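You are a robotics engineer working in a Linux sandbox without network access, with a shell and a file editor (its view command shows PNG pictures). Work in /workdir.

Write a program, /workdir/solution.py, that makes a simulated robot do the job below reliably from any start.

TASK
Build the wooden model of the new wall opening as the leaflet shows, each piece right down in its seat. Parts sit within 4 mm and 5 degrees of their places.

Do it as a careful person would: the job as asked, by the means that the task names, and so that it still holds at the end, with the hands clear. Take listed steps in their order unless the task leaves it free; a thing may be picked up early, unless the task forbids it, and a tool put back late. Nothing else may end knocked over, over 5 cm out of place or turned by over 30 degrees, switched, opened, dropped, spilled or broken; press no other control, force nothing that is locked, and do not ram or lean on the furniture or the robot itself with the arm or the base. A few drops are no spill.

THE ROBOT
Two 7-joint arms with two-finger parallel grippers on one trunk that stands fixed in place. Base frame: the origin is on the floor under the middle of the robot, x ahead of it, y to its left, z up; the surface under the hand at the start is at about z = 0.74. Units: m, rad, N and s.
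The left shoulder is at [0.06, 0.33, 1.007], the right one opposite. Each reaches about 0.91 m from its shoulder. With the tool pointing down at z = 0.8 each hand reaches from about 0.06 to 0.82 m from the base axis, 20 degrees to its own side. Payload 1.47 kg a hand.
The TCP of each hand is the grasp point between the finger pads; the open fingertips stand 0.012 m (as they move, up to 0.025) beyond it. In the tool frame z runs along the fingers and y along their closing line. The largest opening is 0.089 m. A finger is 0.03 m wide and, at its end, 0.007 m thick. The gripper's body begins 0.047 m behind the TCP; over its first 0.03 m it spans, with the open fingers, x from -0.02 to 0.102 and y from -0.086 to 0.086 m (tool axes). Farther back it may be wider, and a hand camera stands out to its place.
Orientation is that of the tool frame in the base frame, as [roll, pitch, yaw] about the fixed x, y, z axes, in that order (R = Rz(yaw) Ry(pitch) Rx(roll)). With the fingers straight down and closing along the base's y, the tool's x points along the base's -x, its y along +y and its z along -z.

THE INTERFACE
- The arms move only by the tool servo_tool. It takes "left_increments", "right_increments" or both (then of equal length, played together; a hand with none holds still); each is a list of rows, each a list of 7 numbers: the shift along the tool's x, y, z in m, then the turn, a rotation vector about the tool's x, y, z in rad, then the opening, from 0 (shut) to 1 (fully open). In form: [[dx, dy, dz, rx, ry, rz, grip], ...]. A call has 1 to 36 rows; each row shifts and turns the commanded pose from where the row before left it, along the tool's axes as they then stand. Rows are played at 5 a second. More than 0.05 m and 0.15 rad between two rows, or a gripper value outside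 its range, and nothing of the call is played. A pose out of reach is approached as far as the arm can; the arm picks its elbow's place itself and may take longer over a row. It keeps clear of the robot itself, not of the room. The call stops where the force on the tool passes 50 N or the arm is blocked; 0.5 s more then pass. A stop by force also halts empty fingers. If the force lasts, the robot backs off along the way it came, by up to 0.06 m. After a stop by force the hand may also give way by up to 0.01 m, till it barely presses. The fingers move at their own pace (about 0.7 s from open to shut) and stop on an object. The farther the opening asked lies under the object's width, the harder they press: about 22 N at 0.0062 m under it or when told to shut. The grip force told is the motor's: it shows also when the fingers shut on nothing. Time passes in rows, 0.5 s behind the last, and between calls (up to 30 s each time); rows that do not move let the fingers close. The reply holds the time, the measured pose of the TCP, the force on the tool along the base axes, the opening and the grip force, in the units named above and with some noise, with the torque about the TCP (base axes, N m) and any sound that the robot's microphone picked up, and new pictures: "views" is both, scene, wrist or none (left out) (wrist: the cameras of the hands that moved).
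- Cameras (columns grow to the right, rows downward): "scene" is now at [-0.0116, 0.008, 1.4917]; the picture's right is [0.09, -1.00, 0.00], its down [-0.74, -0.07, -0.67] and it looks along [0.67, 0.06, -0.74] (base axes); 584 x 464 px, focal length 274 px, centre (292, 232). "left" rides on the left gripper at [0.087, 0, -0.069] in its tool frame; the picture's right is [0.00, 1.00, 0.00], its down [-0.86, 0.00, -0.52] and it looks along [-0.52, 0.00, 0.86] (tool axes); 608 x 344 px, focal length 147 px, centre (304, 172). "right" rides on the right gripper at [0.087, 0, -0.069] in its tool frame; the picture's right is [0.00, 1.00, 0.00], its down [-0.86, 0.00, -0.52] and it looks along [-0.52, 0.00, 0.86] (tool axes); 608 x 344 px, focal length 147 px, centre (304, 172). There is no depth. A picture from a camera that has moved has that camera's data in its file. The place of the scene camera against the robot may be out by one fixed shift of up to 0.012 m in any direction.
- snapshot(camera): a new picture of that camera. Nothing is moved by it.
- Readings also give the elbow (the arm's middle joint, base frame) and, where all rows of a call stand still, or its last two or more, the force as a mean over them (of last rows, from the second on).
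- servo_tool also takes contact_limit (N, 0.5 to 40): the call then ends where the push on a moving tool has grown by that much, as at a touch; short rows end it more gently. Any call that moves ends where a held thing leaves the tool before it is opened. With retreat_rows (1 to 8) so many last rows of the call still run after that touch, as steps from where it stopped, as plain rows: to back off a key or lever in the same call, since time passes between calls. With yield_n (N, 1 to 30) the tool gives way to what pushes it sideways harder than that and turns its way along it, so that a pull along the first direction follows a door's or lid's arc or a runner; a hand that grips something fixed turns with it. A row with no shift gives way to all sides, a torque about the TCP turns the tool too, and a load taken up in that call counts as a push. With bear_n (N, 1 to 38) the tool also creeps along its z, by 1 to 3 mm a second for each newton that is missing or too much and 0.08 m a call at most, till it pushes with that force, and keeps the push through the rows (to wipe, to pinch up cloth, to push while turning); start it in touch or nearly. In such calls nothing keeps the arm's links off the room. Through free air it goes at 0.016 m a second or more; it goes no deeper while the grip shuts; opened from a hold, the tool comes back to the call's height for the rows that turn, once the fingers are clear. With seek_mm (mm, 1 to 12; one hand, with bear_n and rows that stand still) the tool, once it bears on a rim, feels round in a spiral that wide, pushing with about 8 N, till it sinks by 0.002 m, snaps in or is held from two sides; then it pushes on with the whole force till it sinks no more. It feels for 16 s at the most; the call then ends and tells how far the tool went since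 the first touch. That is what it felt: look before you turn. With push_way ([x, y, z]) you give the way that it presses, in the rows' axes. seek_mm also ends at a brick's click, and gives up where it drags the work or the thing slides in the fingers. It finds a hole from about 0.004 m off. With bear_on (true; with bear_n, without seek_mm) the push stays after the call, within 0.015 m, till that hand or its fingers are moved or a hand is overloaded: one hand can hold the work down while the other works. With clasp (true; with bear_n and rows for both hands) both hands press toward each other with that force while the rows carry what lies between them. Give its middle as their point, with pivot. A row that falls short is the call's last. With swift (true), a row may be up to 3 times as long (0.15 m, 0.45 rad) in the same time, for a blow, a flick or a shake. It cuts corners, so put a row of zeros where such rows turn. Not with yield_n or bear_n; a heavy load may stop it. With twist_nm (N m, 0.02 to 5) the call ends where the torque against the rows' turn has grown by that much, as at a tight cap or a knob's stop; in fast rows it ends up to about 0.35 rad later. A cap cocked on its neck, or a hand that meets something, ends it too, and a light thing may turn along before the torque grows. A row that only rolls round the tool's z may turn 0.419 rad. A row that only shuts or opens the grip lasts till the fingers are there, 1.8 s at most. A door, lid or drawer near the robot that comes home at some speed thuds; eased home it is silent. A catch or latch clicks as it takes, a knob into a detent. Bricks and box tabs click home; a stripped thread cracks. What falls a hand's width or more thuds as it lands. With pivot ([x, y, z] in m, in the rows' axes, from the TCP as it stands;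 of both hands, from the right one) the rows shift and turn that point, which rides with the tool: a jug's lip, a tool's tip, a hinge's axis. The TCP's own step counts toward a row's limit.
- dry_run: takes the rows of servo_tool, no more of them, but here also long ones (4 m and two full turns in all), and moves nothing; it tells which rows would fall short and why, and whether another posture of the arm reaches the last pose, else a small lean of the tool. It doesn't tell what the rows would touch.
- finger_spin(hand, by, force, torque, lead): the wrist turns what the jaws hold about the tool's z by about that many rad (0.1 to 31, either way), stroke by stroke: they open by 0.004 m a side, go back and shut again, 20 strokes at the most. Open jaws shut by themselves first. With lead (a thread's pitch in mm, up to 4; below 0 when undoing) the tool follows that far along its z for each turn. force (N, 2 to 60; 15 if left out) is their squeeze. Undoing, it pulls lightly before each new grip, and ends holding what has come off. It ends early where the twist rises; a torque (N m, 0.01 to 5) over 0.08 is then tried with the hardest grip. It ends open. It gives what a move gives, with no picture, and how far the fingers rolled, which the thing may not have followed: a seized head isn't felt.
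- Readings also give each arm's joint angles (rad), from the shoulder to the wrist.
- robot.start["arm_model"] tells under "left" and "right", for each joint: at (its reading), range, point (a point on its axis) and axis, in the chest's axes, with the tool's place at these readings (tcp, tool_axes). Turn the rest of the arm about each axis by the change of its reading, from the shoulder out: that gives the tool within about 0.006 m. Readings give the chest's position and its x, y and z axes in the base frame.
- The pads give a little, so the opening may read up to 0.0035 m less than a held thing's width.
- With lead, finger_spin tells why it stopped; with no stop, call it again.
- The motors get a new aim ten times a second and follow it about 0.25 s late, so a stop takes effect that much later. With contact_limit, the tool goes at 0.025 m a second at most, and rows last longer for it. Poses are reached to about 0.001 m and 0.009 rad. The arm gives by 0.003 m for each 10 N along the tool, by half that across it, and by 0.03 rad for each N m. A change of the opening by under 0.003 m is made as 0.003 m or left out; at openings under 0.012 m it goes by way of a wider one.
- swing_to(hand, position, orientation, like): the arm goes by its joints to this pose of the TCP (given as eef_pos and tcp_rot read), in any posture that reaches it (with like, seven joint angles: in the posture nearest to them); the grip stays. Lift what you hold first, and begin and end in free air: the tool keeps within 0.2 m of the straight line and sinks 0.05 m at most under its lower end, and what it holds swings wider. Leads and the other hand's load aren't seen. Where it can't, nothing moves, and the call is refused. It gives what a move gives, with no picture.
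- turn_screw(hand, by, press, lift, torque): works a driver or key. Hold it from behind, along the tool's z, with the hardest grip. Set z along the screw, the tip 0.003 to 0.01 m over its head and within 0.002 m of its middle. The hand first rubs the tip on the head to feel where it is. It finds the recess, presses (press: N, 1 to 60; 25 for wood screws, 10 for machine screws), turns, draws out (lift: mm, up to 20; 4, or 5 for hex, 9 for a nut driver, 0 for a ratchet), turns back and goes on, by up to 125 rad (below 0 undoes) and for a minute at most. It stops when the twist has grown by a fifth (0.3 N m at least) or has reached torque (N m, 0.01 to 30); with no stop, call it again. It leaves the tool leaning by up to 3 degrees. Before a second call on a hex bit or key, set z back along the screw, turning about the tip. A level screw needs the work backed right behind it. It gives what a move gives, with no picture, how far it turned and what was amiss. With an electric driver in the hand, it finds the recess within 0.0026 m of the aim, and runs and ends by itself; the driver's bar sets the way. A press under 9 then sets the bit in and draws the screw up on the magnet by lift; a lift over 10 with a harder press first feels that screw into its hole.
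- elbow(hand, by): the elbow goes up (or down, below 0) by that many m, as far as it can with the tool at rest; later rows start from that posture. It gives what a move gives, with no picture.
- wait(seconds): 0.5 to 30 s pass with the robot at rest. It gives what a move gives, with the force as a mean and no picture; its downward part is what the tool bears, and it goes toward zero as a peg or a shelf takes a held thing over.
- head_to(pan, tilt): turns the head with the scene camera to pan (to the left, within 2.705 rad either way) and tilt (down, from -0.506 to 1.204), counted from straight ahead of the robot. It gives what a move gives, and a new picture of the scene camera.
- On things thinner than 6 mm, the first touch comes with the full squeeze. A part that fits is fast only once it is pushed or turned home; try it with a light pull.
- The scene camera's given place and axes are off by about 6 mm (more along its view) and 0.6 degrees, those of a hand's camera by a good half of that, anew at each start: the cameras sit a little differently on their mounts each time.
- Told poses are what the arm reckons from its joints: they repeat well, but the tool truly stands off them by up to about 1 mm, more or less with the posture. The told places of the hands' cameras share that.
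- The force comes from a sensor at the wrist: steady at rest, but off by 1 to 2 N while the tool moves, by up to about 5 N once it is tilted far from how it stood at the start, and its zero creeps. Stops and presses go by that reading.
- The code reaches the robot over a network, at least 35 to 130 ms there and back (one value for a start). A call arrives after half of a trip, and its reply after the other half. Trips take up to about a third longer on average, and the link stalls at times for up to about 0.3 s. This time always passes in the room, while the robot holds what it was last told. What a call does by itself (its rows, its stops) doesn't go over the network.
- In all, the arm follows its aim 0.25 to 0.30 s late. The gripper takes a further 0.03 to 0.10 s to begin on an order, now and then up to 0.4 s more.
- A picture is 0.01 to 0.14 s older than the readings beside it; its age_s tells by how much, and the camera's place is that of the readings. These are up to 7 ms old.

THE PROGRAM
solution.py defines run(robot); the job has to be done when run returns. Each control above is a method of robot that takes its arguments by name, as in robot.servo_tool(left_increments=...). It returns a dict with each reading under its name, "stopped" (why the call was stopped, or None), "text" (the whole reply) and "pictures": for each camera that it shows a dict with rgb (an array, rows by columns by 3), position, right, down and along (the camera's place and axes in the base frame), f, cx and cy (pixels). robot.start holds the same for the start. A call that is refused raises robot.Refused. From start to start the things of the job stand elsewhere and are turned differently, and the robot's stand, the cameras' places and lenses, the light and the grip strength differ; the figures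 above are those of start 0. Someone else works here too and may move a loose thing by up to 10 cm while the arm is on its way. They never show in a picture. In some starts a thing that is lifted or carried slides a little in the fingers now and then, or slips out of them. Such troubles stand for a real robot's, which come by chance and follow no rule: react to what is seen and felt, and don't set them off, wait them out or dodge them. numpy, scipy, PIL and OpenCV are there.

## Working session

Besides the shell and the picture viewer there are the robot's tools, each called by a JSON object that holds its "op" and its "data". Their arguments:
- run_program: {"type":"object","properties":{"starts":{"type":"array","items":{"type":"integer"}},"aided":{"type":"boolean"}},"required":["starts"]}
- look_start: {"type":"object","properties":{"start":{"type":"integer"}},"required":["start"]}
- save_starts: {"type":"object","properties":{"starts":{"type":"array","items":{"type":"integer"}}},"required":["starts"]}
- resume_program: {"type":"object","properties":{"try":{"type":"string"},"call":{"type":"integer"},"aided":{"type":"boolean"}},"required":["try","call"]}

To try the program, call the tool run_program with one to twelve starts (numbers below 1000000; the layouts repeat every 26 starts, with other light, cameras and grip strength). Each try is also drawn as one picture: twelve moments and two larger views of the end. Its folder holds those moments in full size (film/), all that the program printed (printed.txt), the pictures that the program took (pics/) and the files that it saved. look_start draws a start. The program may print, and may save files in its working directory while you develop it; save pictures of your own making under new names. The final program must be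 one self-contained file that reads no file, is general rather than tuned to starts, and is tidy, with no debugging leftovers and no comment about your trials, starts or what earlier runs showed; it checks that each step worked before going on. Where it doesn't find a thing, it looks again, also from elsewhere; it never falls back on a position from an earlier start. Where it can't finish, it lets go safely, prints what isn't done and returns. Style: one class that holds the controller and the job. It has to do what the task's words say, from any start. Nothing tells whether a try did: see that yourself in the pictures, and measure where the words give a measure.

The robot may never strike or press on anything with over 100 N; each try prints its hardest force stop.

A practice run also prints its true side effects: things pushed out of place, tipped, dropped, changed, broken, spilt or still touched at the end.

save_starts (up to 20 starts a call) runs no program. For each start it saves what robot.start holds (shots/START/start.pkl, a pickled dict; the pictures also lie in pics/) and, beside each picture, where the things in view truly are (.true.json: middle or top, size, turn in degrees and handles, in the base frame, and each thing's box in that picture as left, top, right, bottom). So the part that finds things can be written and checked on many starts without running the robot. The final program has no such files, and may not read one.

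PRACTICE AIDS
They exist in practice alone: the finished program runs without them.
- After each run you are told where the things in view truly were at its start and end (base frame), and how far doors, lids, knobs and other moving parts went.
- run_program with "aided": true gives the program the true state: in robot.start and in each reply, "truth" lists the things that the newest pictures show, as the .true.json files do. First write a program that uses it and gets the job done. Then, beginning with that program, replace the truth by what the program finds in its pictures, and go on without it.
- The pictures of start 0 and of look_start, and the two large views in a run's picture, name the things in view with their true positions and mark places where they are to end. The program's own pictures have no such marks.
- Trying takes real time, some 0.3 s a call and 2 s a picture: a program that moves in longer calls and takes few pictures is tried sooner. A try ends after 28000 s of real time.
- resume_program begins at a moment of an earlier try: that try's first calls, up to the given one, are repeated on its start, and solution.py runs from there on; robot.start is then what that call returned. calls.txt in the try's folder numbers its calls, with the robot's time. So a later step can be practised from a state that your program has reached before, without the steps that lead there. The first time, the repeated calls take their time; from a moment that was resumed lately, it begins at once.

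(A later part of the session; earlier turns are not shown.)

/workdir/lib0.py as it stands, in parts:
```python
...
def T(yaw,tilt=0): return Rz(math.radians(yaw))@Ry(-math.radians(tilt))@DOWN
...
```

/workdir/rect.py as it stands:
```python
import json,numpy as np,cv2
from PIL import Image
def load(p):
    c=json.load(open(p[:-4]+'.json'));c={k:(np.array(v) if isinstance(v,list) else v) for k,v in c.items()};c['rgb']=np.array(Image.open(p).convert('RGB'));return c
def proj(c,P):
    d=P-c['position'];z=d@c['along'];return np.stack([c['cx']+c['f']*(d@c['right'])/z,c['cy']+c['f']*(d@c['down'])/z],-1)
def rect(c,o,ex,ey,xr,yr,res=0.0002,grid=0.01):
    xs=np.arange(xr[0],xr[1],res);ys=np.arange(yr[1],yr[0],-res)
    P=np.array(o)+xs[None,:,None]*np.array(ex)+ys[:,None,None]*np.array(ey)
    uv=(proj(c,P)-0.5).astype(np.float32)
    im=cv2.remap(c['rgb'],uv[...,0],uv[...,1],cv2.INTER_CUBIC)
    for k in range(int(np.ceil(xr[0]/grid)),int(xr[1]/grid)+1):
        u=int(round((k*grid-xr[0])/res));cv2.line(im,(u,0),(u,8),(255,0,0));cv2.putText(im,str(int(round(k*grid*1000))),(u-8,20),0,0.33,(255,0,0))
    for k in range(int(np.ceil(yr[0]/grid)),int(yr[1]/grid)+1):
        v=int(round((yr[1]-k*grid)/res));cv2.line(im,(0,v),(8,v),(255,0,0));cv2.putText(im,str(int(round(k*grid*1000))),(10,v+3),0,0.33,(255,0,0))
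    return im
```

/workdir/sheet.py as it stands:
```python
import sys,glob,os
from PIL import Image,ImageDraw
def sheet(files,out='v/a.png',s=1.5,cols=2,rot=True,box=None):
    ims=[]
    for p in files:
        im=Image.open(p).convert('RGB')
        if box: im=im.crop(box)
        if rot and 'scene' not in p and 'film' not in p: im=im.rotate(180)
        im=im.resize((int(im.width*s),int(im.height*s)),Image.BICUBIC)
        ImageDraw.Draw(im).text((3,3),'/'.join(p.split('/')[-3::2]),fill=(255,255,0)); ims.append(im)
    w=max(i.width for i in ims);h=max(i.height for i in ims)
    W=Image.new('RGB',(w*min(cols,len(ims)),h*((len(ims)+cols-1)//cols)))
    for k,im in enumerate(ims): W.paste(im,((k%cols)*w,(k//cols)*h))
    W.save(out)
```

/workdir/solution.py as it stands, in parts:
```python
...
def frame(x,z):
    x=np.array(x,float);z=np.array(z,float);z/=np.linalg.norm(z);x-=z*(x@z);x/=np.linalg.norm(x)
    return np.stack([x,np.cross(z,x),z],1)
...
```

View /workdir/v/a.png

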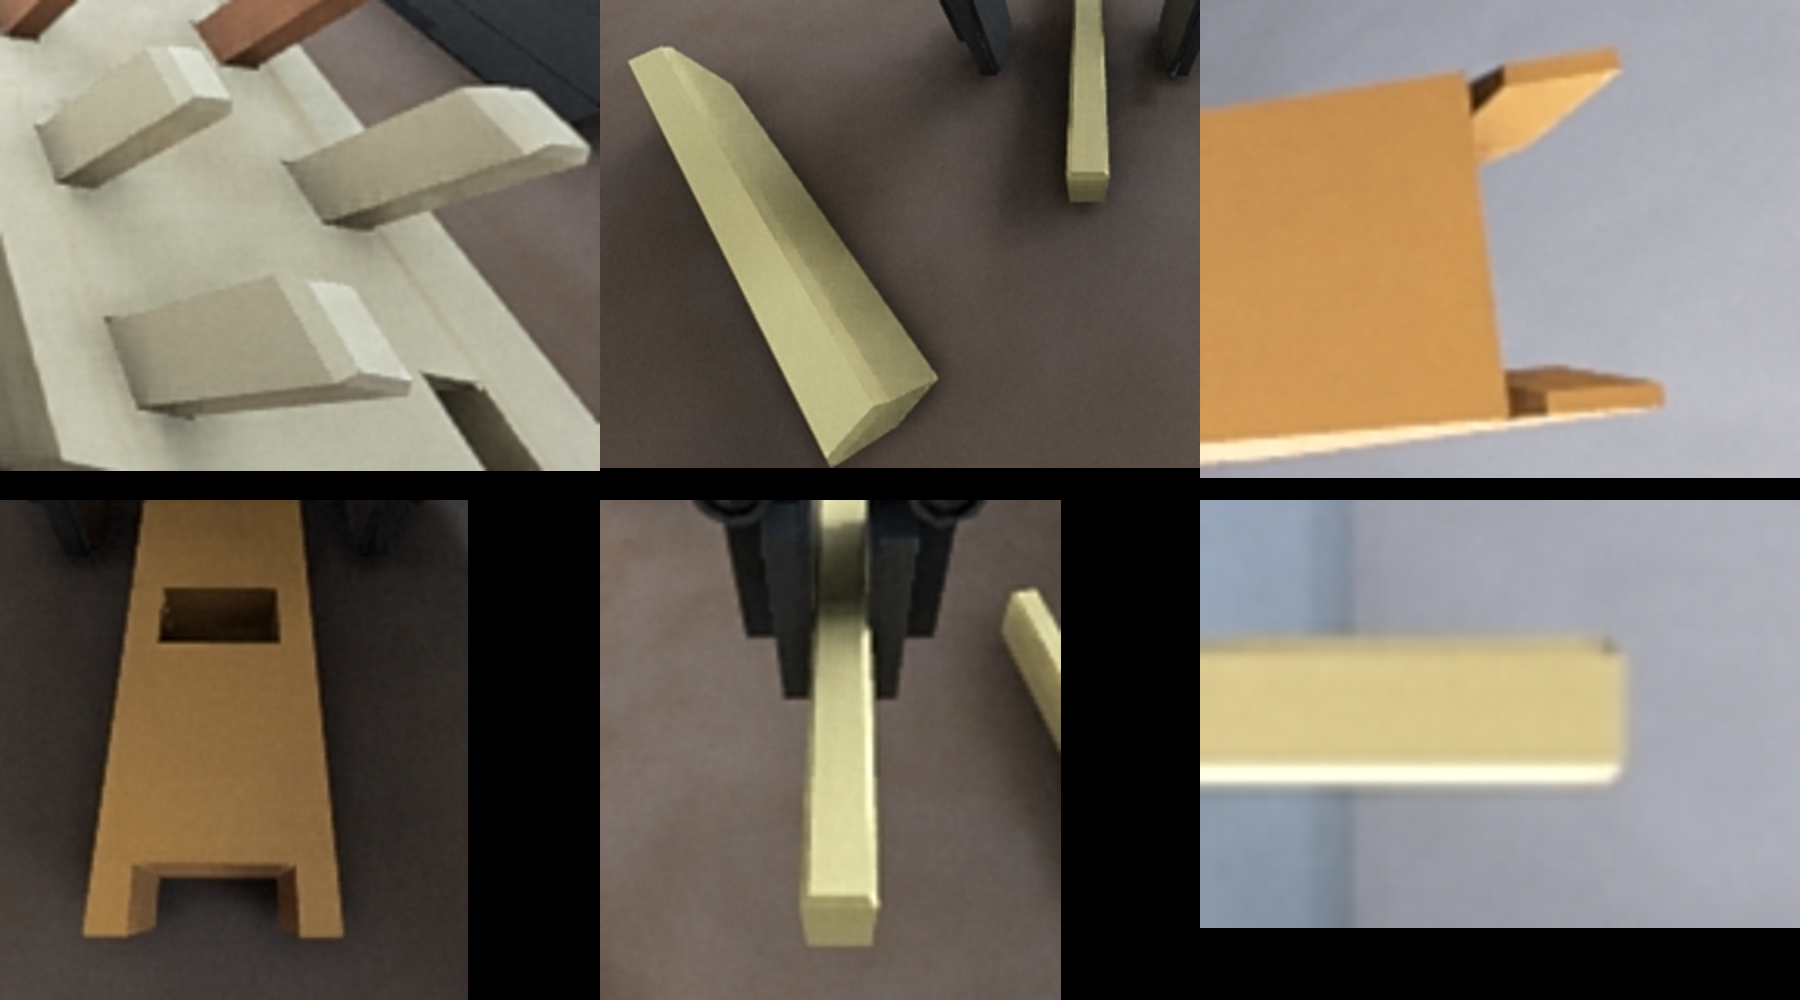

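```bash
cd /workdir
cat > meas.py <<'E'
import numpy as np,cv2,glob
from rect import load
from scipy.spatial.transform import Rotation as Rot
from PIL import Image
np.set_printoptions(precision=2,suppress=True,linewidth=170)
def rectE(x0,x1,y0,y1,z):
    c=[(x0,y0,z),(x1,y0,z),(x1,y1,z),(x0,y1,z)];return [(c[i],c[(i+1)%4]) for i in range(4)]
def boxE(lo,hi):
    return rectE(lo[0],hi[0],lo[1],hi[1],lo[2])+rectE(lo[0],hi[0],lo[1],hi[1],hi[2])+[((x,y,lo[2]),(x,y,hi[2])) for x in(lo[0],hi[0]) for y in(lo[1],hi[1])]
def base(g):
    L,W=g['L'],g['W'];hf=g['hf']
    B=[((-L,-W,0),(L,W,hf)),((-L,g['wy'],hf),(L,W,g['H']))]
    E=boxE(*B[0])+boxE(*B[1])[:4]+boxE(*B[1])[5:]+[((-L,g['sy'],hf),(L,g['sy'],hf))]
    for x in(g['h1'],g['h2'],g['h3']):
        for s in(-1,1): E+=rectE(s*x-g['hw'],s*x+g['hw'],g['hy']-g['hd'],g['hy']+g['hd'],hf)
    xs=[-L]
    for k in range(6):
        x=(k-2.5)*g['np'];w=g['nw'];E+=rectE(x-w,x+w,g['wy'],g['ny'],g['H'])[1:];xs+=[x-w,x+w]
        E+=[((x-w,g['wy'],g['nz']),(x+w,g['wy'],g['nz']))]
    xs+=[L];E+=[((xs[i],g['wy'],g['H']),(xs[i+1],g['wy'],g['H'])) for i in range(0,14,2)]
    E+=rectE(-g['winx'],g['winx'],0,0,0)[:0]
    return E,B
def plate(g):
    L,W=g['pL'],g['pW'];B=[((-L,-W,0),(L,W,g['ph'])),((-L,-W,g['ph']),(L,g['pry'],g['pH']))]
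    E=boxE(*B[0])[:4]+boxE(*B[0])[5:]+rectE(-L,L,-W,g['pry'],g['pH'])[:2]+rectE(-L,L,-W,g['pry'],g['pH'])[3:]+[((-L,-W,g['ph']),(L,-W,g['ph']))]
    xs=[-L]
    for k in range(6):
        x=(k-2.5)*g['pp'];w=g['pw'];r=rectE(x-w,x+w,g['pny'],g['pry'],g['pH']);E+=[r[0],r[1],r[3]];xs+=[x-w,x+w]
    xs+=[L];E+=[((xs[i],g['pry'],g['pH']),(xs[i+1],g['pry'],g['pH'])) for i in range(0,14,2)]
    return E,B
def header(g):
    L,W,H=g['eL'],g['eW'],g['eH'];B=[((-L,-W,0),(L,W,H))]
    E=[((-L,s*W,z),(L,s*W,z)) for s in(-1,1) for z in(0,H)]
    for s in(-1,1):
        E+=[((s*g['ef'],-g['eg'],H),(s*g['ef'],g['eg'],H))]
        for t in(-1,1): E+=[((s*L,t*W,0),(s*L,t*W,H)),((s*L,t*W,H),(s*L,t*g['eg'],H)),((s*g['ef'],t*g['eg'],H),(s*L,t*g['eg'],H))]
    for x in(-g['ep'],0,g['ep']): E+=rectE(x-g['ehw'],x+g['ehw'],-g['ehd'],g['ehd'],H)
    return E,B
def rack(g):
    B=[((-g['rW'],g['r0'],0),(g['rW'],g['r1'],g['rh']))];E=boxE(*B[0])
    for i,L in enumerate((53,53,140,210,210)):
        for s in(-1,1):
            x=s*g['rc'];y=(i-2)*g['rp']
            if i==0 and s==1: E+=rectE(x-5.3,x+5.3,y-9.3,y+9.3,g['rh']);continue
            b=((x-5,y-9,g['rh']),(x+5,y+9,g['rz']+L-g['tl']));B.append(b);E+=boxE(*b)[8:] if L<100 else []
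            if L<100: E+=rectE(x-5+g['tw'],x+5-g['tw'],y-9+g['tw'],y+9-g['tw'],g['rz']+L)+boxE(*b)[4:8]
    return E,B
G=dict(L=170,W=82,hf=38,wy=56,H=238,sy=-32,h1=75.5,h2=88.5,h3=145,hw=5.3,hd=9.3,hy=-49,np=54,nw=5.3,ny=68.5,nz=223,winx=0,
 pL=156.5,pW=16,ph=18,pry=3,pH=33,pp=54,pw=5.3,pny=-9.5, eL=89.5,eW=14,eH=28,ef=83,eg=9.5,ep=45,ehw=5.3,ehd=9.3,
 rW=52,r0=-135,r1=135,rh=24,rc=32,rp=56,rz=4,tl=6,tw=2,z0=740)
OB={'base':(base,637,-10,-90),'plate':(plate,482,-13,-88),'header':(header,696,320,-100),'rack':(rack,625.6,-287.5,-101)}
for k,v in OB.items(): G.update({k+'x':v[1],k+'y':v[2],k+'a':v[3]})
for h in 'lr':
    for i in range(6): G[f'{h}c{i}']=0
def cam(c,g):
    h=c['h'];R=np.stack([c['right'],c['down'],c['along']],1);d=np.array([g[f'{h}c{i}'] for i in range(6)])
    return c['position']*1000+R@d[:3],R@Rot.from_rotvec(d[3:]/1000).as_matrix()
def world(g):
    out=[];bs=[]
    for k,v in OB.items():
        E,B=v[0](g);R=Rot.from_rotvec([0,0,np.radians(g[k+'a'])]).as_matrix();t=np.array([g[k+'x'],g[k+'y'],g['z0']])
        out.append(np.array(E,float)@R.T+t);bs+=[(R,t,np.array(b,float)) for b in B]
    return np.concatenate(out),bs
def prj(P,p,R,c):
    q=(P-p)@R;return q[:,:2]/q[:,2:]*c['f']+[c['cx']-.5,c['cy']-.5],q[:,2]
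def hidden(P,p,bs):
    h=np.zeros(len(P),bool)
    for R,t,b in bs:
        a=(P-t)@R;d=(p-t)@R-a;d[np.abs(d)<1e-9]=1e-9
        t0=(b[0]+.15-a)/d;t1=(b[1]-.15-a)/d;n=np.minimum(t0,t1).max(1);f=np.maximum(t0,t1).min(1)
        h|=(n<f)&(f>0)&(n<1)
    return h
def gripmask(uv):
    u=np.abs(uv[:,0]-304);v=uv[:,1]
    return (v>288)|((v>190)&(u>45)&(u<90+(v-200)*1.0))
def run(files,free,G,gam=1,its=(6,4,3,2,2,1.5,1.5)):
    V=[load(f) for f in files]
    for c,f in zip(V,files): c['h']='l' if 'left' in f else 'r';c['img']=(c['rgb']/255.).astype(np.float32)**gam*255
    E,_=world(G);idx=[];fr=[]
    for i,e in enumerate(E):
        n=max(2,int(np.linalg.norm(e[1]-e[0])/3));n=min(n,25);idx+=[i]*n;fr+=list(np.linspace(.25,.75,n) if n<7 else np.linspace(.06,.94,n))
    idx=np.array(idx);fr=np.array(fr)[:,None]
    def pts(g):
        E,bs=world(g);return E[idx,0]*(1-fr)+E[idx,1]*fr,(E[idx,1]-E[idx,0]),bs
    G0=dict(G)
    for reach in its:
        P,D,bs=pts(G);D/=np.linalg.norm(D,axis=1)[:,None];obs=[]
        for c in V:
            p,R=cam(c,G);uv,z=prj(P,p,R,c);t=prj(P+D*.1,p,R,c)[0]-uv;tl=np.linalg.norm(t,axis=1);t/=tl[:,None];n=t[:,::-1]*[1,-1]
            ok=(z>20)&(uv>4).all(1)&(uv<[603,339]).all(1)&~gripmask(uv)&~hidden(P,p,bs)&(tl>0.03)
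            k=np.where(ok)[0];s=np.arange(-reach-1,reach+1.01,.25)
            X=(uv[k,None]+s[None,:,None]*n[k,None]).astype(np.float32)
            if not len(k): obs.append(None);continue
            pr=cv2.remap(c['img'],X[...,0],X[...,1],cv2.INTER_CUBIC);gr=np.linalg.norm(pr[:,4:]-pr[:,:-4],axis=2);s=s[2:-2]
            pk=(gr[:,1:-1]>=gr[:,:-2])&(gr[:,1:-1]>gr[:,2:]);sc=gr[:,1:-1]*pk*np.exp(-(s[1:-1]/reach)**2*1.5);j=sc.argmax(1)+1;r=np.arange(len(k))
            a,b,cc=gr[r,j-1],gr[r,j],gr[r,j+1];off=s[j]+.125*(a-cc)/np.minimum(a-2*b+cc,-1e-6)
            w=np.clip((b-8)/25,0,1)*(sc.max(1)>0)
            obs.append((k,uv[k]+off[:,None]*n[k],n[k],w))
        def res(g):
            P=pts(g)[0];return np.concatenate([((prj(P[o[0]],*cam(c,g),c)[0]-o[1])*o[2]).sum(1) for c,o in zip(V,obs) if o])
        w0=np.concatenate([o[3] for o in obs if o]);r=res(G)
        J=np.stack([(res({**G,k:G[k]+.01})-r)/.01 for k in free],1);dx=np.zeros(len(free))
        for _ in range(6):
            w=w0/(1+((r+J@dx)/(reach/4))**2);H=J.T@(J*w[:,None])+np.eye(len(free))*.01
            dx=np.linalg.solve(H,-J.T@(w*r)-.01*np.array([G[k]-G0[k] for k in free]))
        for k,d in zip(free,dx): G[k]+=d
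    print('rms',np.sqrt((w*(r+J@dx)**2).sum()/w.sum()));print(', '.join(f'{k}={G[k]:.2f}' for k in free))
    return V
def draw(c,G,s=3):
    E,bs=world(G);im=cv2.resize(c['rgb'],None,fx=s,fy=s,interpolation=cv2.INTER_CUBIC)
    P=np.concatenate([e[0]+(e[1]-e[0])*np.linspace(0,1,int(np.linalg.norm(e[1]-e[0])/2)+2)[:,None] for e in E]);p,R=cam(c,G);uv,z=prj(P,p,R,c)
    for u in uv[(z>20)&~hidden(P,p,bs)&~gripmask(uv)&(np.abs(uv)<1000).all(1)]: cv2.circle(im,tuple(int(x) for x in np.round((u+.5)*s-.5)),1,(0,255,255),-1)
    return im[::-1,::-1]
if __name__=='__main__':
    files=[f for f in sorted(glob.glob('runs/005_start0/pics/*t.png')) if '000_' not in f and '018' not in f and '019' not in f]
    pose=[k+a for k in OB for a in 'xya']+[f'{h}c{i}' for h in 'lr' for i in range(6)]
    run(files,pose,G)
    fixed={'winx','L','W','z0'}
    V=run(files,[k for k in G if k not in fixed],G,its=(4,3,3,2,2,1.5,1.5))
    Image.fromarray(np.vstack([draw(V[i],G)[100:800] for i in(3,-1)])).save('v/a.png')
    V=run(files,[k for k in G if k not in fixed],dict(G),gam=2.2,its=(2,1.5,1.5))
E
python3 meas.py
```

```text
rms 0.33733582240064225
basex=636.47, basey=-8.78, basea=-90.07, platex=481.29, platey=-11.16, platea=-87.57, headerx=696.23, headery=321.74, headera=-100.25, rackx=624.77, racky=-286.51, racka=-101.15, lc0=2.90, lc1=-2.98, lc2=1.39, lc3=-2.71, lc4=-8.05, lc5=1.36, rc0=-1.02, rc1=0.89, rc2=-0.84, rc3=2.83, rc4=-6.24, rc5=3.77
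rms 0.24488274283702427
hf=38.13, wy=55.73, H=238.07, sy=-33.57, h1=74.99, h2=87.86, h3=144.98, hw=4.98, hd=9.04, hy=-50.18, np=54.00, nw=5.04, ny=67.91, nz=224.35, pL=156.64, pW=16.02, ph=19.64, pry=2.01, pH=33.31, pp=53.96, pw=5.18, pny=-10.46, eL=89.73, eW=14.09, eH=28.00, ef=82.77, eg=9.24, ep=47.83, ehw=4.29, ehd=8.81, rW=55.94, r0=-134.61, r1=135.57, rh=24.14, rc=32.07, rp=56.00, rz=4.81, tl=5.98, tw=1.42, basex=636.68, basey=-8.59, basea=-90.11, platex=481.68, platey=-10.83, platea=-87.71, headerx=696.43, headery=321.89, headera=-100.33, rackx=624.34, racky=-285.99, racka=-101.15, lc0=3.26, lc1=-2.90, lc2=1.23, lc3=-2.15, lc4=-8.61, lc5=2.24, rc0=-0.50, rc1=0.86, rc2=-0.98, rc3=2.78, rc4=-6.76, rc5=3.93
rms 0.23531133937819854
hf=38.57, wy=55.77, H=238.51, sy=-33.64, h1=74.97, h2=87.93, h3=144.98, hw=5.31, hd=9.33, hy=-50.20, np=54.01, nw=5.20, ny=67.99, nz=224.69, pL=156.62, pW=15.93, ph=19.94, pry=2.00, pH=33.78, pp=53.98, pw=5.32, pny=-10.56, eL=89.64, eW=13.97, eH=28.55, ef=82.61, eg=9.34, ep=47.98, ehw=4.97, ehd=9.13, rW=55.84, r0=-134.56, r1=135.22, rh=24.55, rc=32.06, rp=56.01, rz=5.23, tl=5.98, tw=1.52, basex=636.75, basey=-8.65, basea=-90.11, platex=481.70, platey=-10.91, platea=-87.72, headerx=696.38, headery=321.87, headera=-100.37, rackx=624.44, racky=-286.07, racka=-101.13, lc0=3.14, lc1=-2.63, lc2=0.83, lc3=-2.12, lc4=-8.43, lc5=2.22, rc0=-0.66, rc1=1.13, rc2=-1.35, rc3=2.86, rc4=-6.42, rc5=3.90
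```

View /workdir/v/a.png

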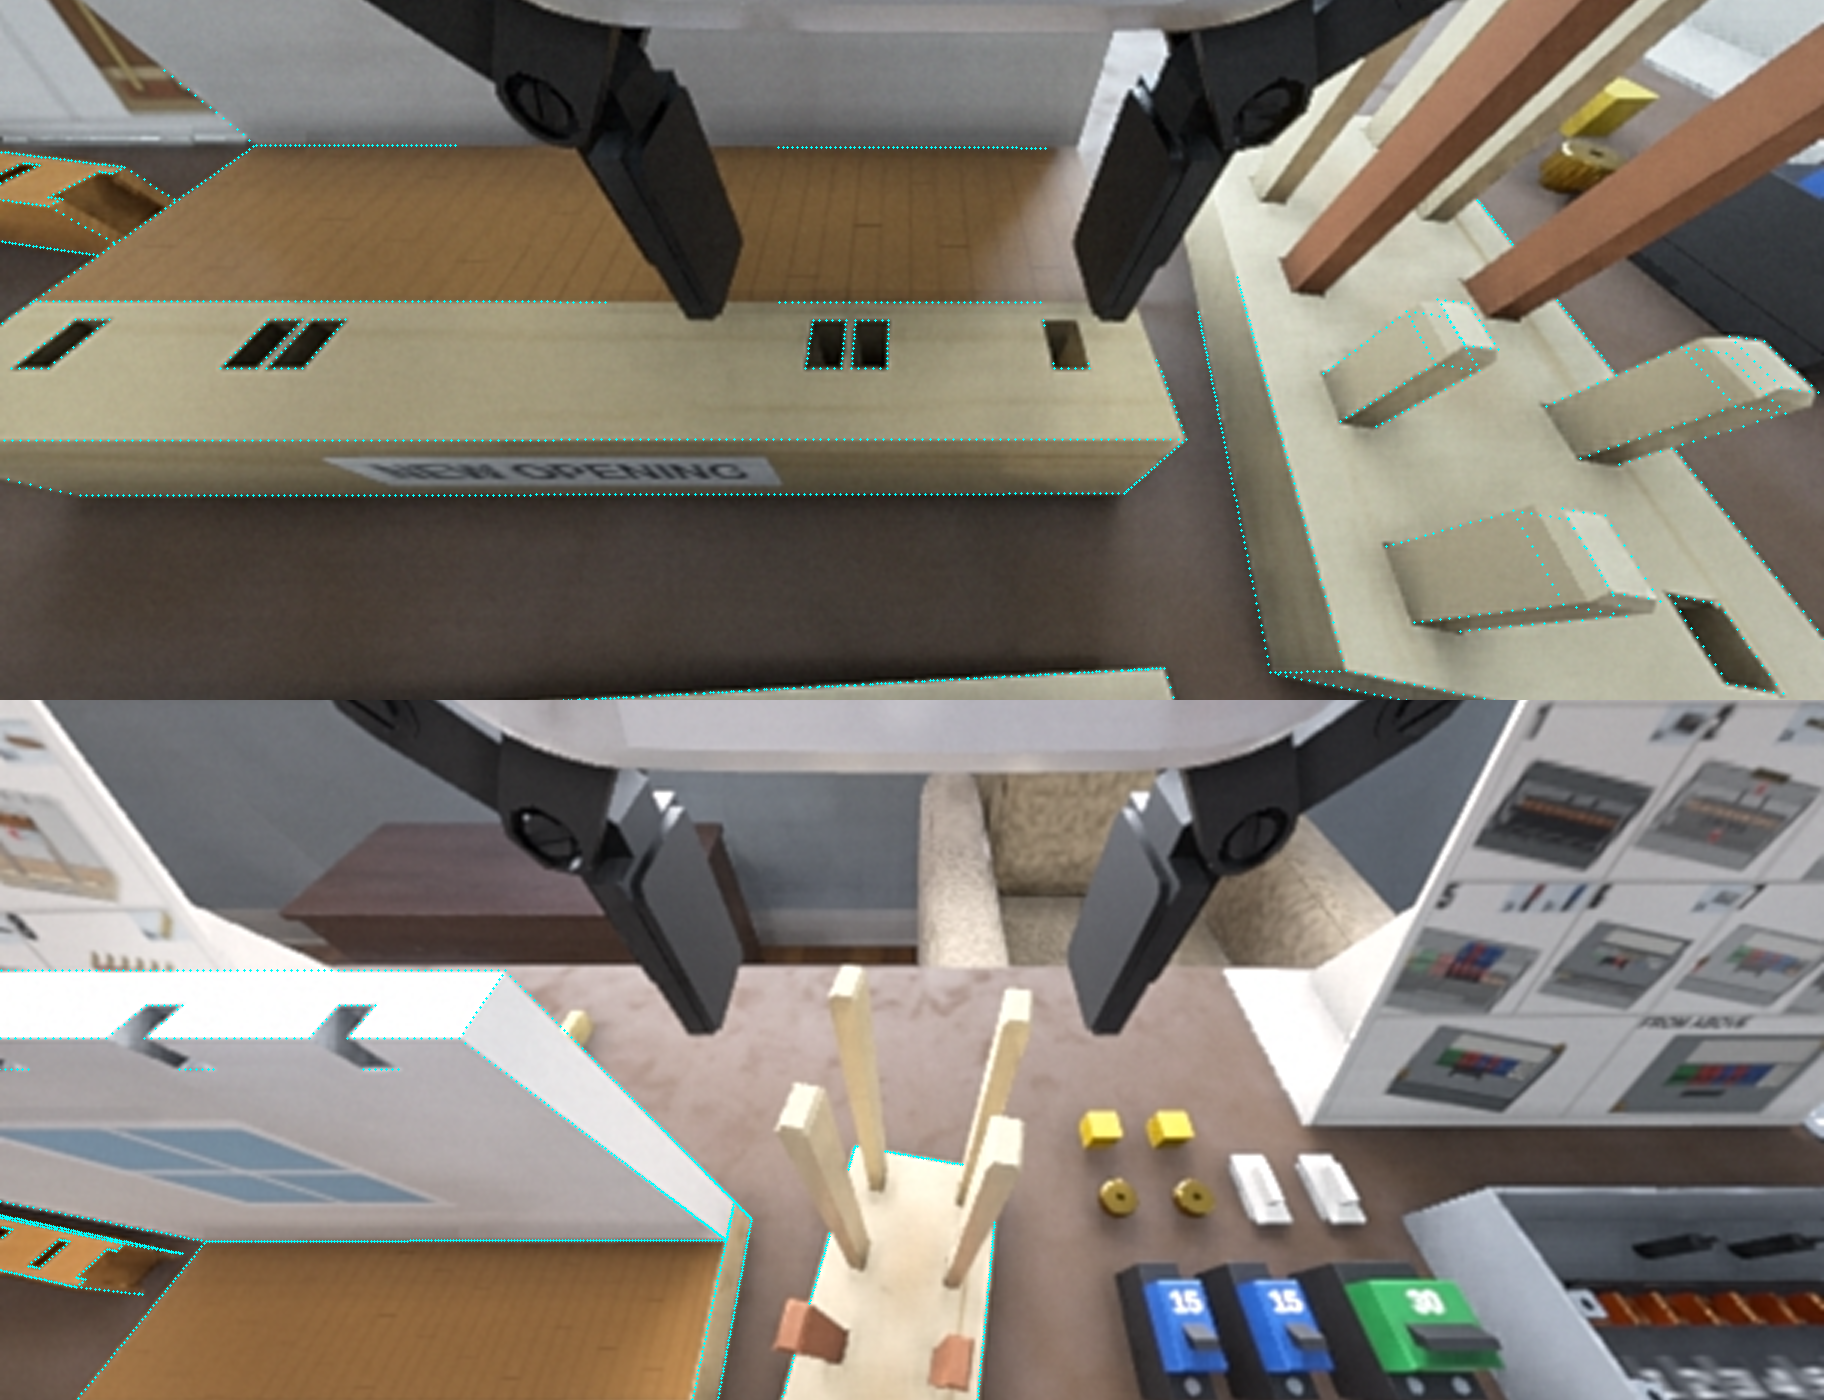

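```bash
cd /workdir
cat > core.py <<'E'
"""Builds the wooden framing model of the new wall opening, as its leaflet shows."""
import math
from types import SimpleNamespace as Record

import cv2
import numpy as np
from scipy.spatial.transform import Rotation

HANDS = ("left", "right")
SIDE = {"left": 1.0, "right": -1.0}
FULL_OPENING = 0.089
FINGERS_DOWN = np.diag([1.0, -1.0, -1.0])


def rotation(vector):
    return cv2.Rodrigues(np.asarray(vector, float))[0]


def rotvec(matrix):
    return Rotation.from_matrix(matrix).as_rotvec()


def pose(position=(0.0, 0.0, 0.0), matrix=None):
    result = np.eye(4)
    result[:3, 3] = position
    if matrix is not None:
        result[:3, :3] = matrix
    return result


def flat_pose(x, y, z, yaw):
    return pose((x, y, z), rotation((0.0, 0.0, yaw)))


def inverse(frame):
    back = frame[:3, :3].T
    return pose(-back @ frame[:3, 3], back)


def apply(frame, points):
    return np.asarray(points) @ frame[:3, :3].T + frame[:3, 3]


def raised(frame, height):
    return pose((0.0, 0.0, height)) @ frame


def wrap(angle):
    return (angle + math.pi) % (2 * math.pi) - math.pi


def tool_pose(position, heading, tilt):
    """Tool with its camera towards the heading and its fingers leaning that way by tilt."""
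    return pose(position, rotation((0, 0, heading)) @ rotation((0, -tilt, 0)) @ FINGERS_DOWN)


def lean_and_spin(frame):
    """Splits a tool's orientation into a lean from straight down and a spin about the fingers."""
    axis = np.cross((0.0, 0.0, -1.0), frame[:3, 2])
    size = np.linalg.norm(axis)
    lean = axis / max(size, 1e-9) * math.atan2(size, -frame[2, 2])
    upright = rotation(-lean) @ frame[:3, 0]
    return lean, math.atan2(upright[1], upright[0])


class Builder:
    def __init__(self, robot):
        self.robot = robot
        self.state = dict(robot.start)
        self.aim = {hand: self.tool(hand) for hand in HANDS}
        self.opening = {hand: FULL_OPENING for hand in HANDS}
        chest = np.array(robot.start["chest position"])
        self.shoulder = {hand: chest + robot.start["arm_model"][hand]["point"][0] for hand in HANDS}

    def call(self, control, **arguments):
        reply = getattr(self.robot, control)(**arguments)
        self.state.update(reply)
        return reply

    def tool(self, hand):
        turn = Rotation.from_euler("xyz", self.state[hand + "_tcp_rot"])
        return pose(self.state[hand + "_eef_pos"], turn.as_matrix())

    def bearing(self, hand, position):
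        offset = np.asarray(position)[:2] - self.shoulder[hand][:2]
        return math.atan2(offset[1], offset[0])

    def between(self, hand, start, end, step, wrist=0.0):
        """Poses on the straight way between two, spinning the way that the last joint allows."""
        lean0, spin0 = lean_and_spin(start)
        lean1, spin1 = lean_and_spin(end)
        middle = self.bearing(hand, start[:3, 3]) + SIDE[hand] * wrist
        spin0 = middle + wrap(spin0 - middle)
        middle = self.bearing(hand, end[:3, 3])
        spin1 = middle + wrap(spin1 - middle)
        angle = np.linalg.norm(lean1 - lean0) + abs(spin1 - spin0)
        distance = np.linalg.norm(end[:3, 3] - start[:3, 3])
        count = max(1, math.ceil(max(distance / step, angle / min(0.14, 4 * step))))
        result = []
        for share in np.arange(1, count + 1) / count:
            turn = rotation(lean0 + share * (lean1 - lean0)) @ rotation((0, 0, spin0 + share * (spin1 - spin0)))
            result.append(pose(start[:3, 3] + share * (end[:3, 3] - start[:3, 3]), turn @ FINGERS_DOWN))
        return result

    def move(self, hand, *targets, step=0.04, opening=None, **options):
        if opening is not None:
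            self.opening[hand] = opening
        poses, wrist = [self.aim[hand]], self.state[hand + "_joint angles"][6]
        for target in targets:
            poses += self.between(hand, poses[-1], target, step, wrist)
            wrist = 0.0
        grip = min(1.0, self.opening[hand] / FULL_OPENING)
        rows = []
        for before, after in zip(poses, poses[1:]):
            change = inverse(before) @ after
            rows.append([*map(float, change[:3, 3]), *map(float, rotvec(change[:3, :3])), grip])
        for first in range(0, len(rows), 36):
            reply = self.call("servo_tool", **{hand + "_increments": rows[first:first + 36]}, **options)
            if reply["stopped"]:
                self.aim[hand] = self.tool(hand)
                return reply
        self.aim[hand] = poses[-1]
        return reply

    def park_pose(self, hand):
        return tool_pose((0.30, 0.56 * SIDE[hand], 1.13), 0.3 * SIDE[hand], 0.2)

    def snap(self, camera):
        picture = self.call("snapshot", camera=camera)["pictures"][camera]
        return picture
E
cat > exp.py <<'E'

import pickle
def run(robot):
    b=Builder(robot);out=[]
    def rep(h,r):
        e=inverse(b.aim[h])@b.tool(h)
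        print(h,np.round(b.aim[h][:3,3],3),'err',np.round(e[:3,3]*1000,1),np.round(rotvec(e[:3,:3])*1000),r[h+'_joint angles'],r['time_s'],r['stopped'],[k for k in r if 'short' in k or 'limit' in k])
    def snap(c):
        p=b.snap(c);out.append(dict(cam=c,pic=p,state={k:v for k,v in b.state.items() if k not in('pictures','text')}))
    for h in HANDS: rep(h,b.move(h,b.park_pose(h)))
    b.call('head_to',pan=0.0,tilt=0.85);snap('scene')
    for h,L in (('left',[((0.40,0.30,1.10),0,0.54),((0.72,0.17,1.10),-0.25,0.54)]),('right',[((0.40,-0.17,1.10),0.2,0.54),((0.76,-0.20,1.10),0.2,0.6)])):
        for p,a,t in L:
            rep(h,b.move(h,tool_pose(p,a,t)));snap(h)
        rep(h,b.move(h,b.park_pose(h)))
    pickle.dump(out,open('survey.pkl','wb'))
E
cat core.py exp.py > solution.py
```

```text
(no output)
```

{"op": "run_program", "data": {"starts": [0,4], "aided": true}}

```text
start 0: the program ran to its end; ended at 32 s after 14 calls; force stops 0; side effects: none; picture: runs/008_start0/film.png
truly, at the start (base frame, m): model floor and wall middle [0.637, -0.01, 0.859], turned -90.0 degrees; long model stud middle [0.729, -0.341, 0.849], turned -101.0 degrees; long model stud middle [0.742, -0.278, 0.849], turned -101.0 degrees; long model stud middle [0.674, -0.33, 0.849], turned -101.0 degrees; long model stud middle [0.687, -0.267, 0.849], turned -101.0 degrees; model jack stud middle [0.619, -0.319, 0.814], turned -101.0 degrees; model jack stud middle [0.632, -0.256, 0.814], turned -101.0 degrees; short model stud middle [0.564, -0.308, 0.771], turned -101.0 degrees; short model stud middle [0.577, -0.246, 0.771], turned -101.0 degrees; short model stud middle [0.522, -0.235, 0.771], turned -101.0 degrees; model header middle [0.696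, 0.32, 0.754], turned -100.0 degrees; model top plate middle [0.482, -0.013, 0.756], turned -88.0 degrees; model joist middle [0.362, 0.039, 0.751], turned -15.0 degrees; model joist middle [0.403, 0.289, 0.751], turned 22.0 degrees; model joist middle [0.551, 0.508, 0.751], turned -136.0 degrees; model joist middle [0.509, 0.307, 0.751], turned -28.0 degrees
truly, at the end (base frame, m): model floor and wall middle [0.637, -0.01, 0.859], turned -90.0 degrees; long model stud middle [0.729, -0.341, 0.849], turned -101.0 degrees; long model stud middle [0.742, -0.278, 0.849], turned -101.0 degrees; long model stud middle [0.674, -0.33, 0.849], turned -101.0 degrees; long model stud middle [0.687, -0.267, 0.849], turned -101.0 degrees; model jack stud middle [0.619, -0.319, 0.814], turned -101.0 degrees; model jack stud middle [0.632, -0.256, 0.814], turned -101.0 degrees; short model stud middle [0.564, -0.308, 0.771], turned -101.0 degrees; short model stud middle [0.577, -0.246, 0.771], turned -101.0 degrees; short model stud middle [0.522, -0.235, 0.771], turned -101.0 degrees; model header middle [0.696, 0.32, 0.754], turned -100.0 degrees; model top plate middle [0.482, -0.013, 0.756], turned -88.0 degrees; model joist middle [0.362, 0.039, 0.751], turned -15.0 degrees; model joist middle [0.851, 0.02, 0.751], turned -95.0 degrees; model joist middle [0.403, 0.289, 0.751], turned 22.0 degrees; model joist middle [0.551, 0.508, 0.751], turned -136.0 degrees
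left [0.3  0.56 1.13] err [-0.1  0.1  0.2] [-5. -4. -4.] [-0.403, -0.649, -0.283, 2.168, -0.101, 1.421, -0.337] 6.0 None []
right [ 0.3  -0.56  1.13] err [-0.1  0.3  0.4] [ 6.  1. -4.] [-0.433, -0.648, -0.265, 2.173, -0.084, 1.414, -0.36] 11.0 None []
left [0.4 0.3 1.1] err [-0.4 -0.2 -0.1] [ 6. -3.  0.] [-0.161, -0.927, 0.197, 2.569, 0.187, 0.955, -0.065] 14.4 None []
left [0.72 0.17 1.1 ] err [ 0.4 -1.2 -1.5] [0. 3. 3.] [-0.11, 0.316, 0.415, 1.494, -0.173, 0.819, 0.082] 17.7 None []
left [0.3  0.56 1.13] err [-0.4 -2.  -2.1] [ 0.  3. -0.] [-0.607, -0.627, -0.155, 2.168, -0.003, 1.41, -0.442] 21.4 None []
right [ 0.4  -0.17  1.1 ] err [-0.2 -0.7 -0.4] [ 2. -3. -1.] [-0.073, -0.85, 0.429, 2.485, 0.33, 0.927, -0.019] 24.4 None []
right [ 0.76 -0.2   1.1 ] err [-0.4  0.5 -1.7] [-0.  4. -1.] [-0.236, 0.426, 0.538, 1.403, -0.3, 0.773, 0.147] 27.9 None []
right [ 0.3  -0.56  1.13] err [0.4 0.7 0.5] [ 2. -3. -2.] [-0.777, -0.613, -0.04, 2.169, 0.077, 1.412, -0.518] 32.4 None []

start 4: the program ran to its end; ended at 35 s after 14 calls; force stops 0; side effects: none; picture: runs/008_start4/film.png
truly, at the start (base frame, m): model floor and wall middle [0.853, -0.118, 0.859], turned 38.0 degrees; long model stud middle [0.721, -0.497, 0.849], turned -112.0 degrees; long model stud middle [0.745, -0.438, 0.849], turned -112.0 degrees; long model stud middle [0.669, -0.476, 0.849], turned -112.0 degrees; long model stud middle [0.694, -0.417, 0.849], turned -112.0 degrees; model jack stud middle [0.618, -0.455, 0.814], turned -112.0 degrees; model jack stud middle [0.642, -0.396, 0.814], turned -112.0 degrees; short model stud middle [0.566, -0.434, 0.771], turned -112.0 degrees; short model stud middle [0.59, -0.374, 0.771], turned -112.0 degrees; short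 model stud middle [0.538, -0.353, 0.771], turned -112.0 degrees; model header middle [0.731, 0.207, 0.754], turned -89.0 degrees; model top plate middle [0.447, -0.172, 0.756], turned 140.0 degrees; model joist middle [0.526, 0.283, 0.751], turned 80.0 degrees; model joist middle [0.571, 0.145, 0.751], turned 89.0 degrees; model joist middle [0.558, -0.002, 0.751], turned -98.0 degrees; model joist middle [0.514, 0.199, 0.751], turned -110.0 degrees
truly, at the end (base frame, m): model floor and wall middle [0.853, -0.118, 0.859], turned 38.0 degrees; long model stud middle [0.721, -0.497, 0.849], turned -112.0 degrees; long model stud middle [0.745, -0.438, 0.849], turned -112.0 degrees; long model stud middle [0.669, -0.476, 0.849], turned -112.0 degrees; long model stud middle [0.694, -0.417, 0.849], turned -112.0 degrees; model jack stud middle [0.618, -0.455, 0.814], turned -112.0 degrees; model jack stud middle [0.642, -0.396, 0.814], turned -112.0 degrees; short model stud middle [0.566, -0.434, 0.771], turned -112.0 degrees; short model stud middle [0.59, -0.374, 0.771], turned -112.0 degrees; short model stud middle [0.538, -0.353, 0.771], turned -112.0 degrees; model header middle [0.731, 0.207, 0.754], turned -89.0 degrees; model top plate middle [0.447, -0.172, 0.756], turned 140.0 degrees; model joist middle [0.526, 0.283, 0.751], turned 80.0 degrees; model joist middle [0.571, 0.145, 0.751], turned 89.0 degrees; model joist middle [0.558, -0.002, 0.751], turned -98.0 degrees; model joist middle [0.514, 0.199, 0.751], turned -110.0 degrees
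left [0.3  0.56 1.13] err [0.  0.1 0.3] [-2.  1.  0.] [-0.106, -0.726, -0.456, 2.166, -0.26, 1.447, -0.18] 6.0 None []
right [ 0.3  -0.56  1.13] err [-0.5  0.6  0.2] [ 5. -2.  2.] [0.099, -0.799, -0.559, 2.152, -0.375, 1.501, -0.061] 12.1 None []
left [0.4 0.3 1.1] err [0.2 0.7 0.3] [ 1. -5.  2.] [0.091, -0.902, 0.024, 2.571, -0.047, 0.941, 0.127] 15.9 None []
left [0.72 0.17 1.1 ] err [ 0.3  0.2 -0.8] [ 3.  3. -2.] [0.164, 0.297, 0.086, 1.494, -0.031, 0.81, 0.007] 19.3 None []
left [0.3  0.56 1.13] err [1.2 0.7 0.5] [-1. -3.  4.] [-0.255, -0.679, -0.368, 2.168, -0.176, 1.426, -0.264] 23.9 None []
right [ 0.4  -0.17  1.1 ] err [ 0.3  0.6 -0.7] [ 0. -1.  3.] [0.4, -0.761, 0.089, 2.494, -0.105, 0.888, 0.326] 27.7 None []
right [ 0.76 -0.2   1.1 ] err [ 0.7  0.5 -0.7] [-2.  0. -2.] [0.257, 0.387, -0.096, 1.398, 0.066, 0.757, -0.056] 30.5 None []
right [ 0.3  -0.56  1.13] err [ 0.9 -0.2 -0.5] [ 2. -1. -1.] [-0.136, -0.71, -0.438, 2.161, -0.239, 1.447, -0.199] 35.2 None []
```

```bash
cd /workdir; ls runs/008_start4; python3 - <<'E'
from sheet import *
f=sorted(glob.glob('runs/008_start4/pics/*.png'))[3:]
print(f)
sheet(f[1:],'v/a.png',s=1,cols=3,rot=False)
E
```

```text
calls.txt
film
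film.png
pics
printed.txt
solution.py
survey.pkl
['runs/008_start4/pics/005_scene.png', 'runs/008_start4/pics/006_scene.png', 'runs/008_start4/pics/008_left.png', 'runs/008_start4/pics/011_left.png', 'runs/008_start4/pics/015_right.png', 'runs/008_start4/pics/017_right.png']
```

View /workdir/v/a.png

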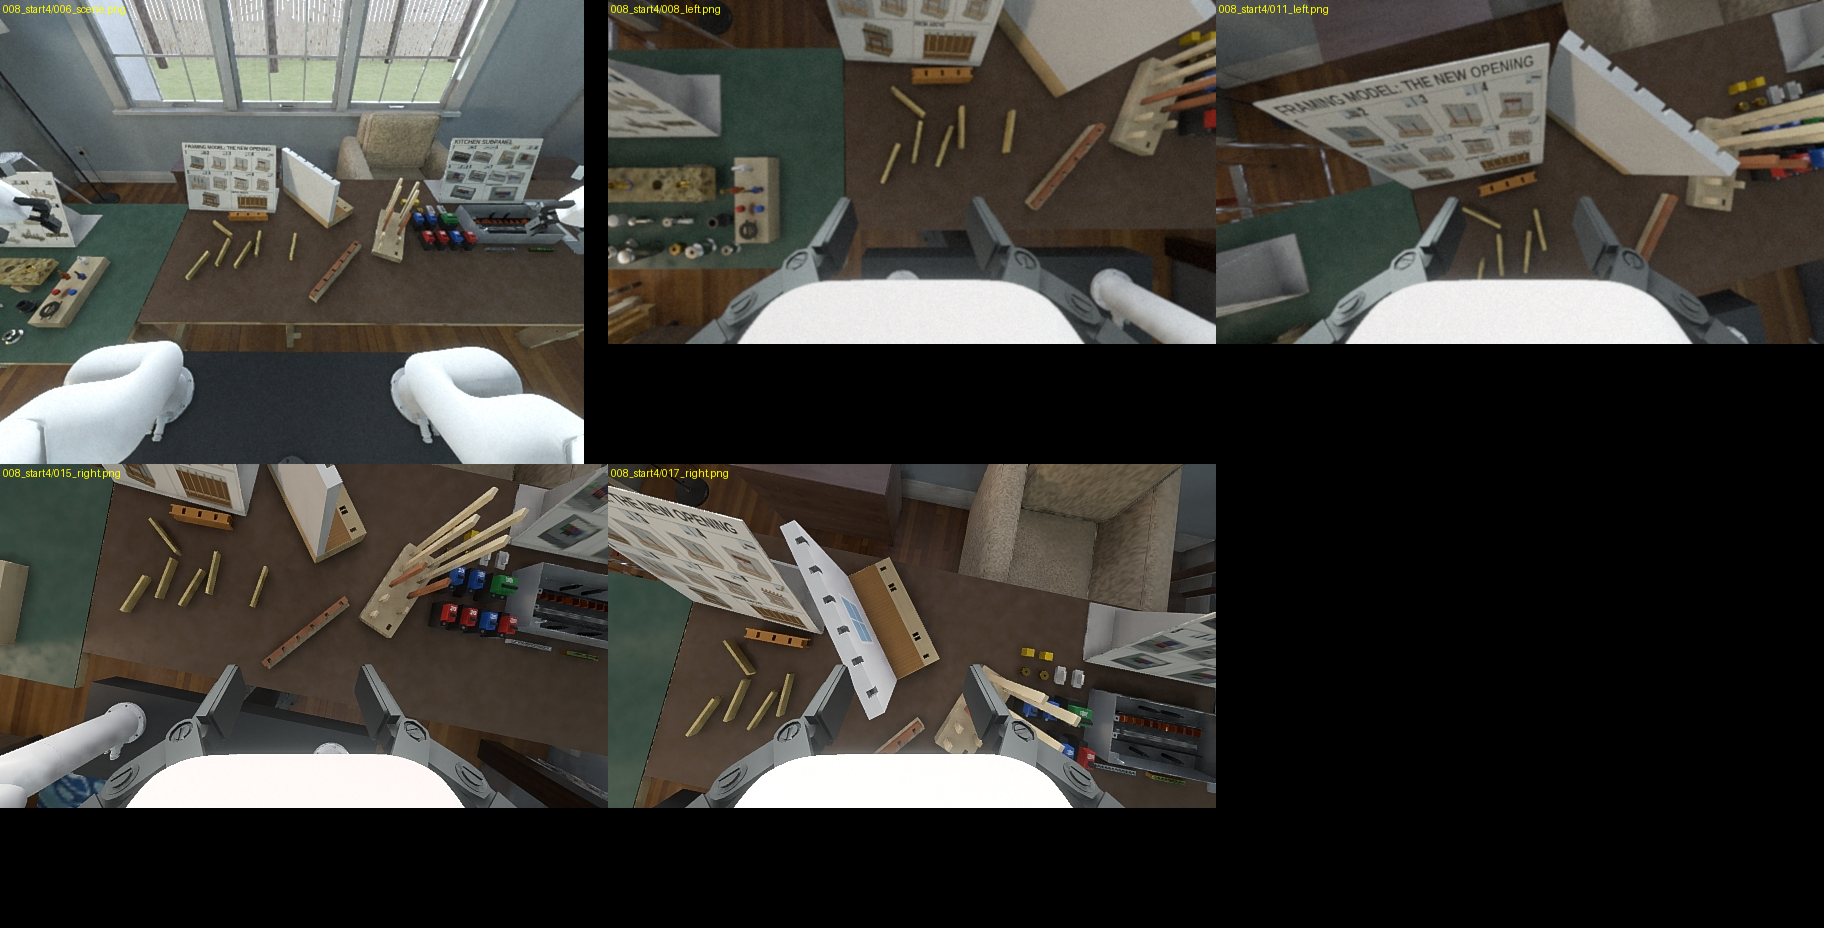

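```bash
cd /workdir
sed -i "s/^        print(h,np.round(b.aim/        if r['stopped'] or np.abs(e[:3,3]).max()>.004: print(h,np.round(b.aim/" exp.py; cat core.py exp.py > solution.py
```

```text
(no output)
```

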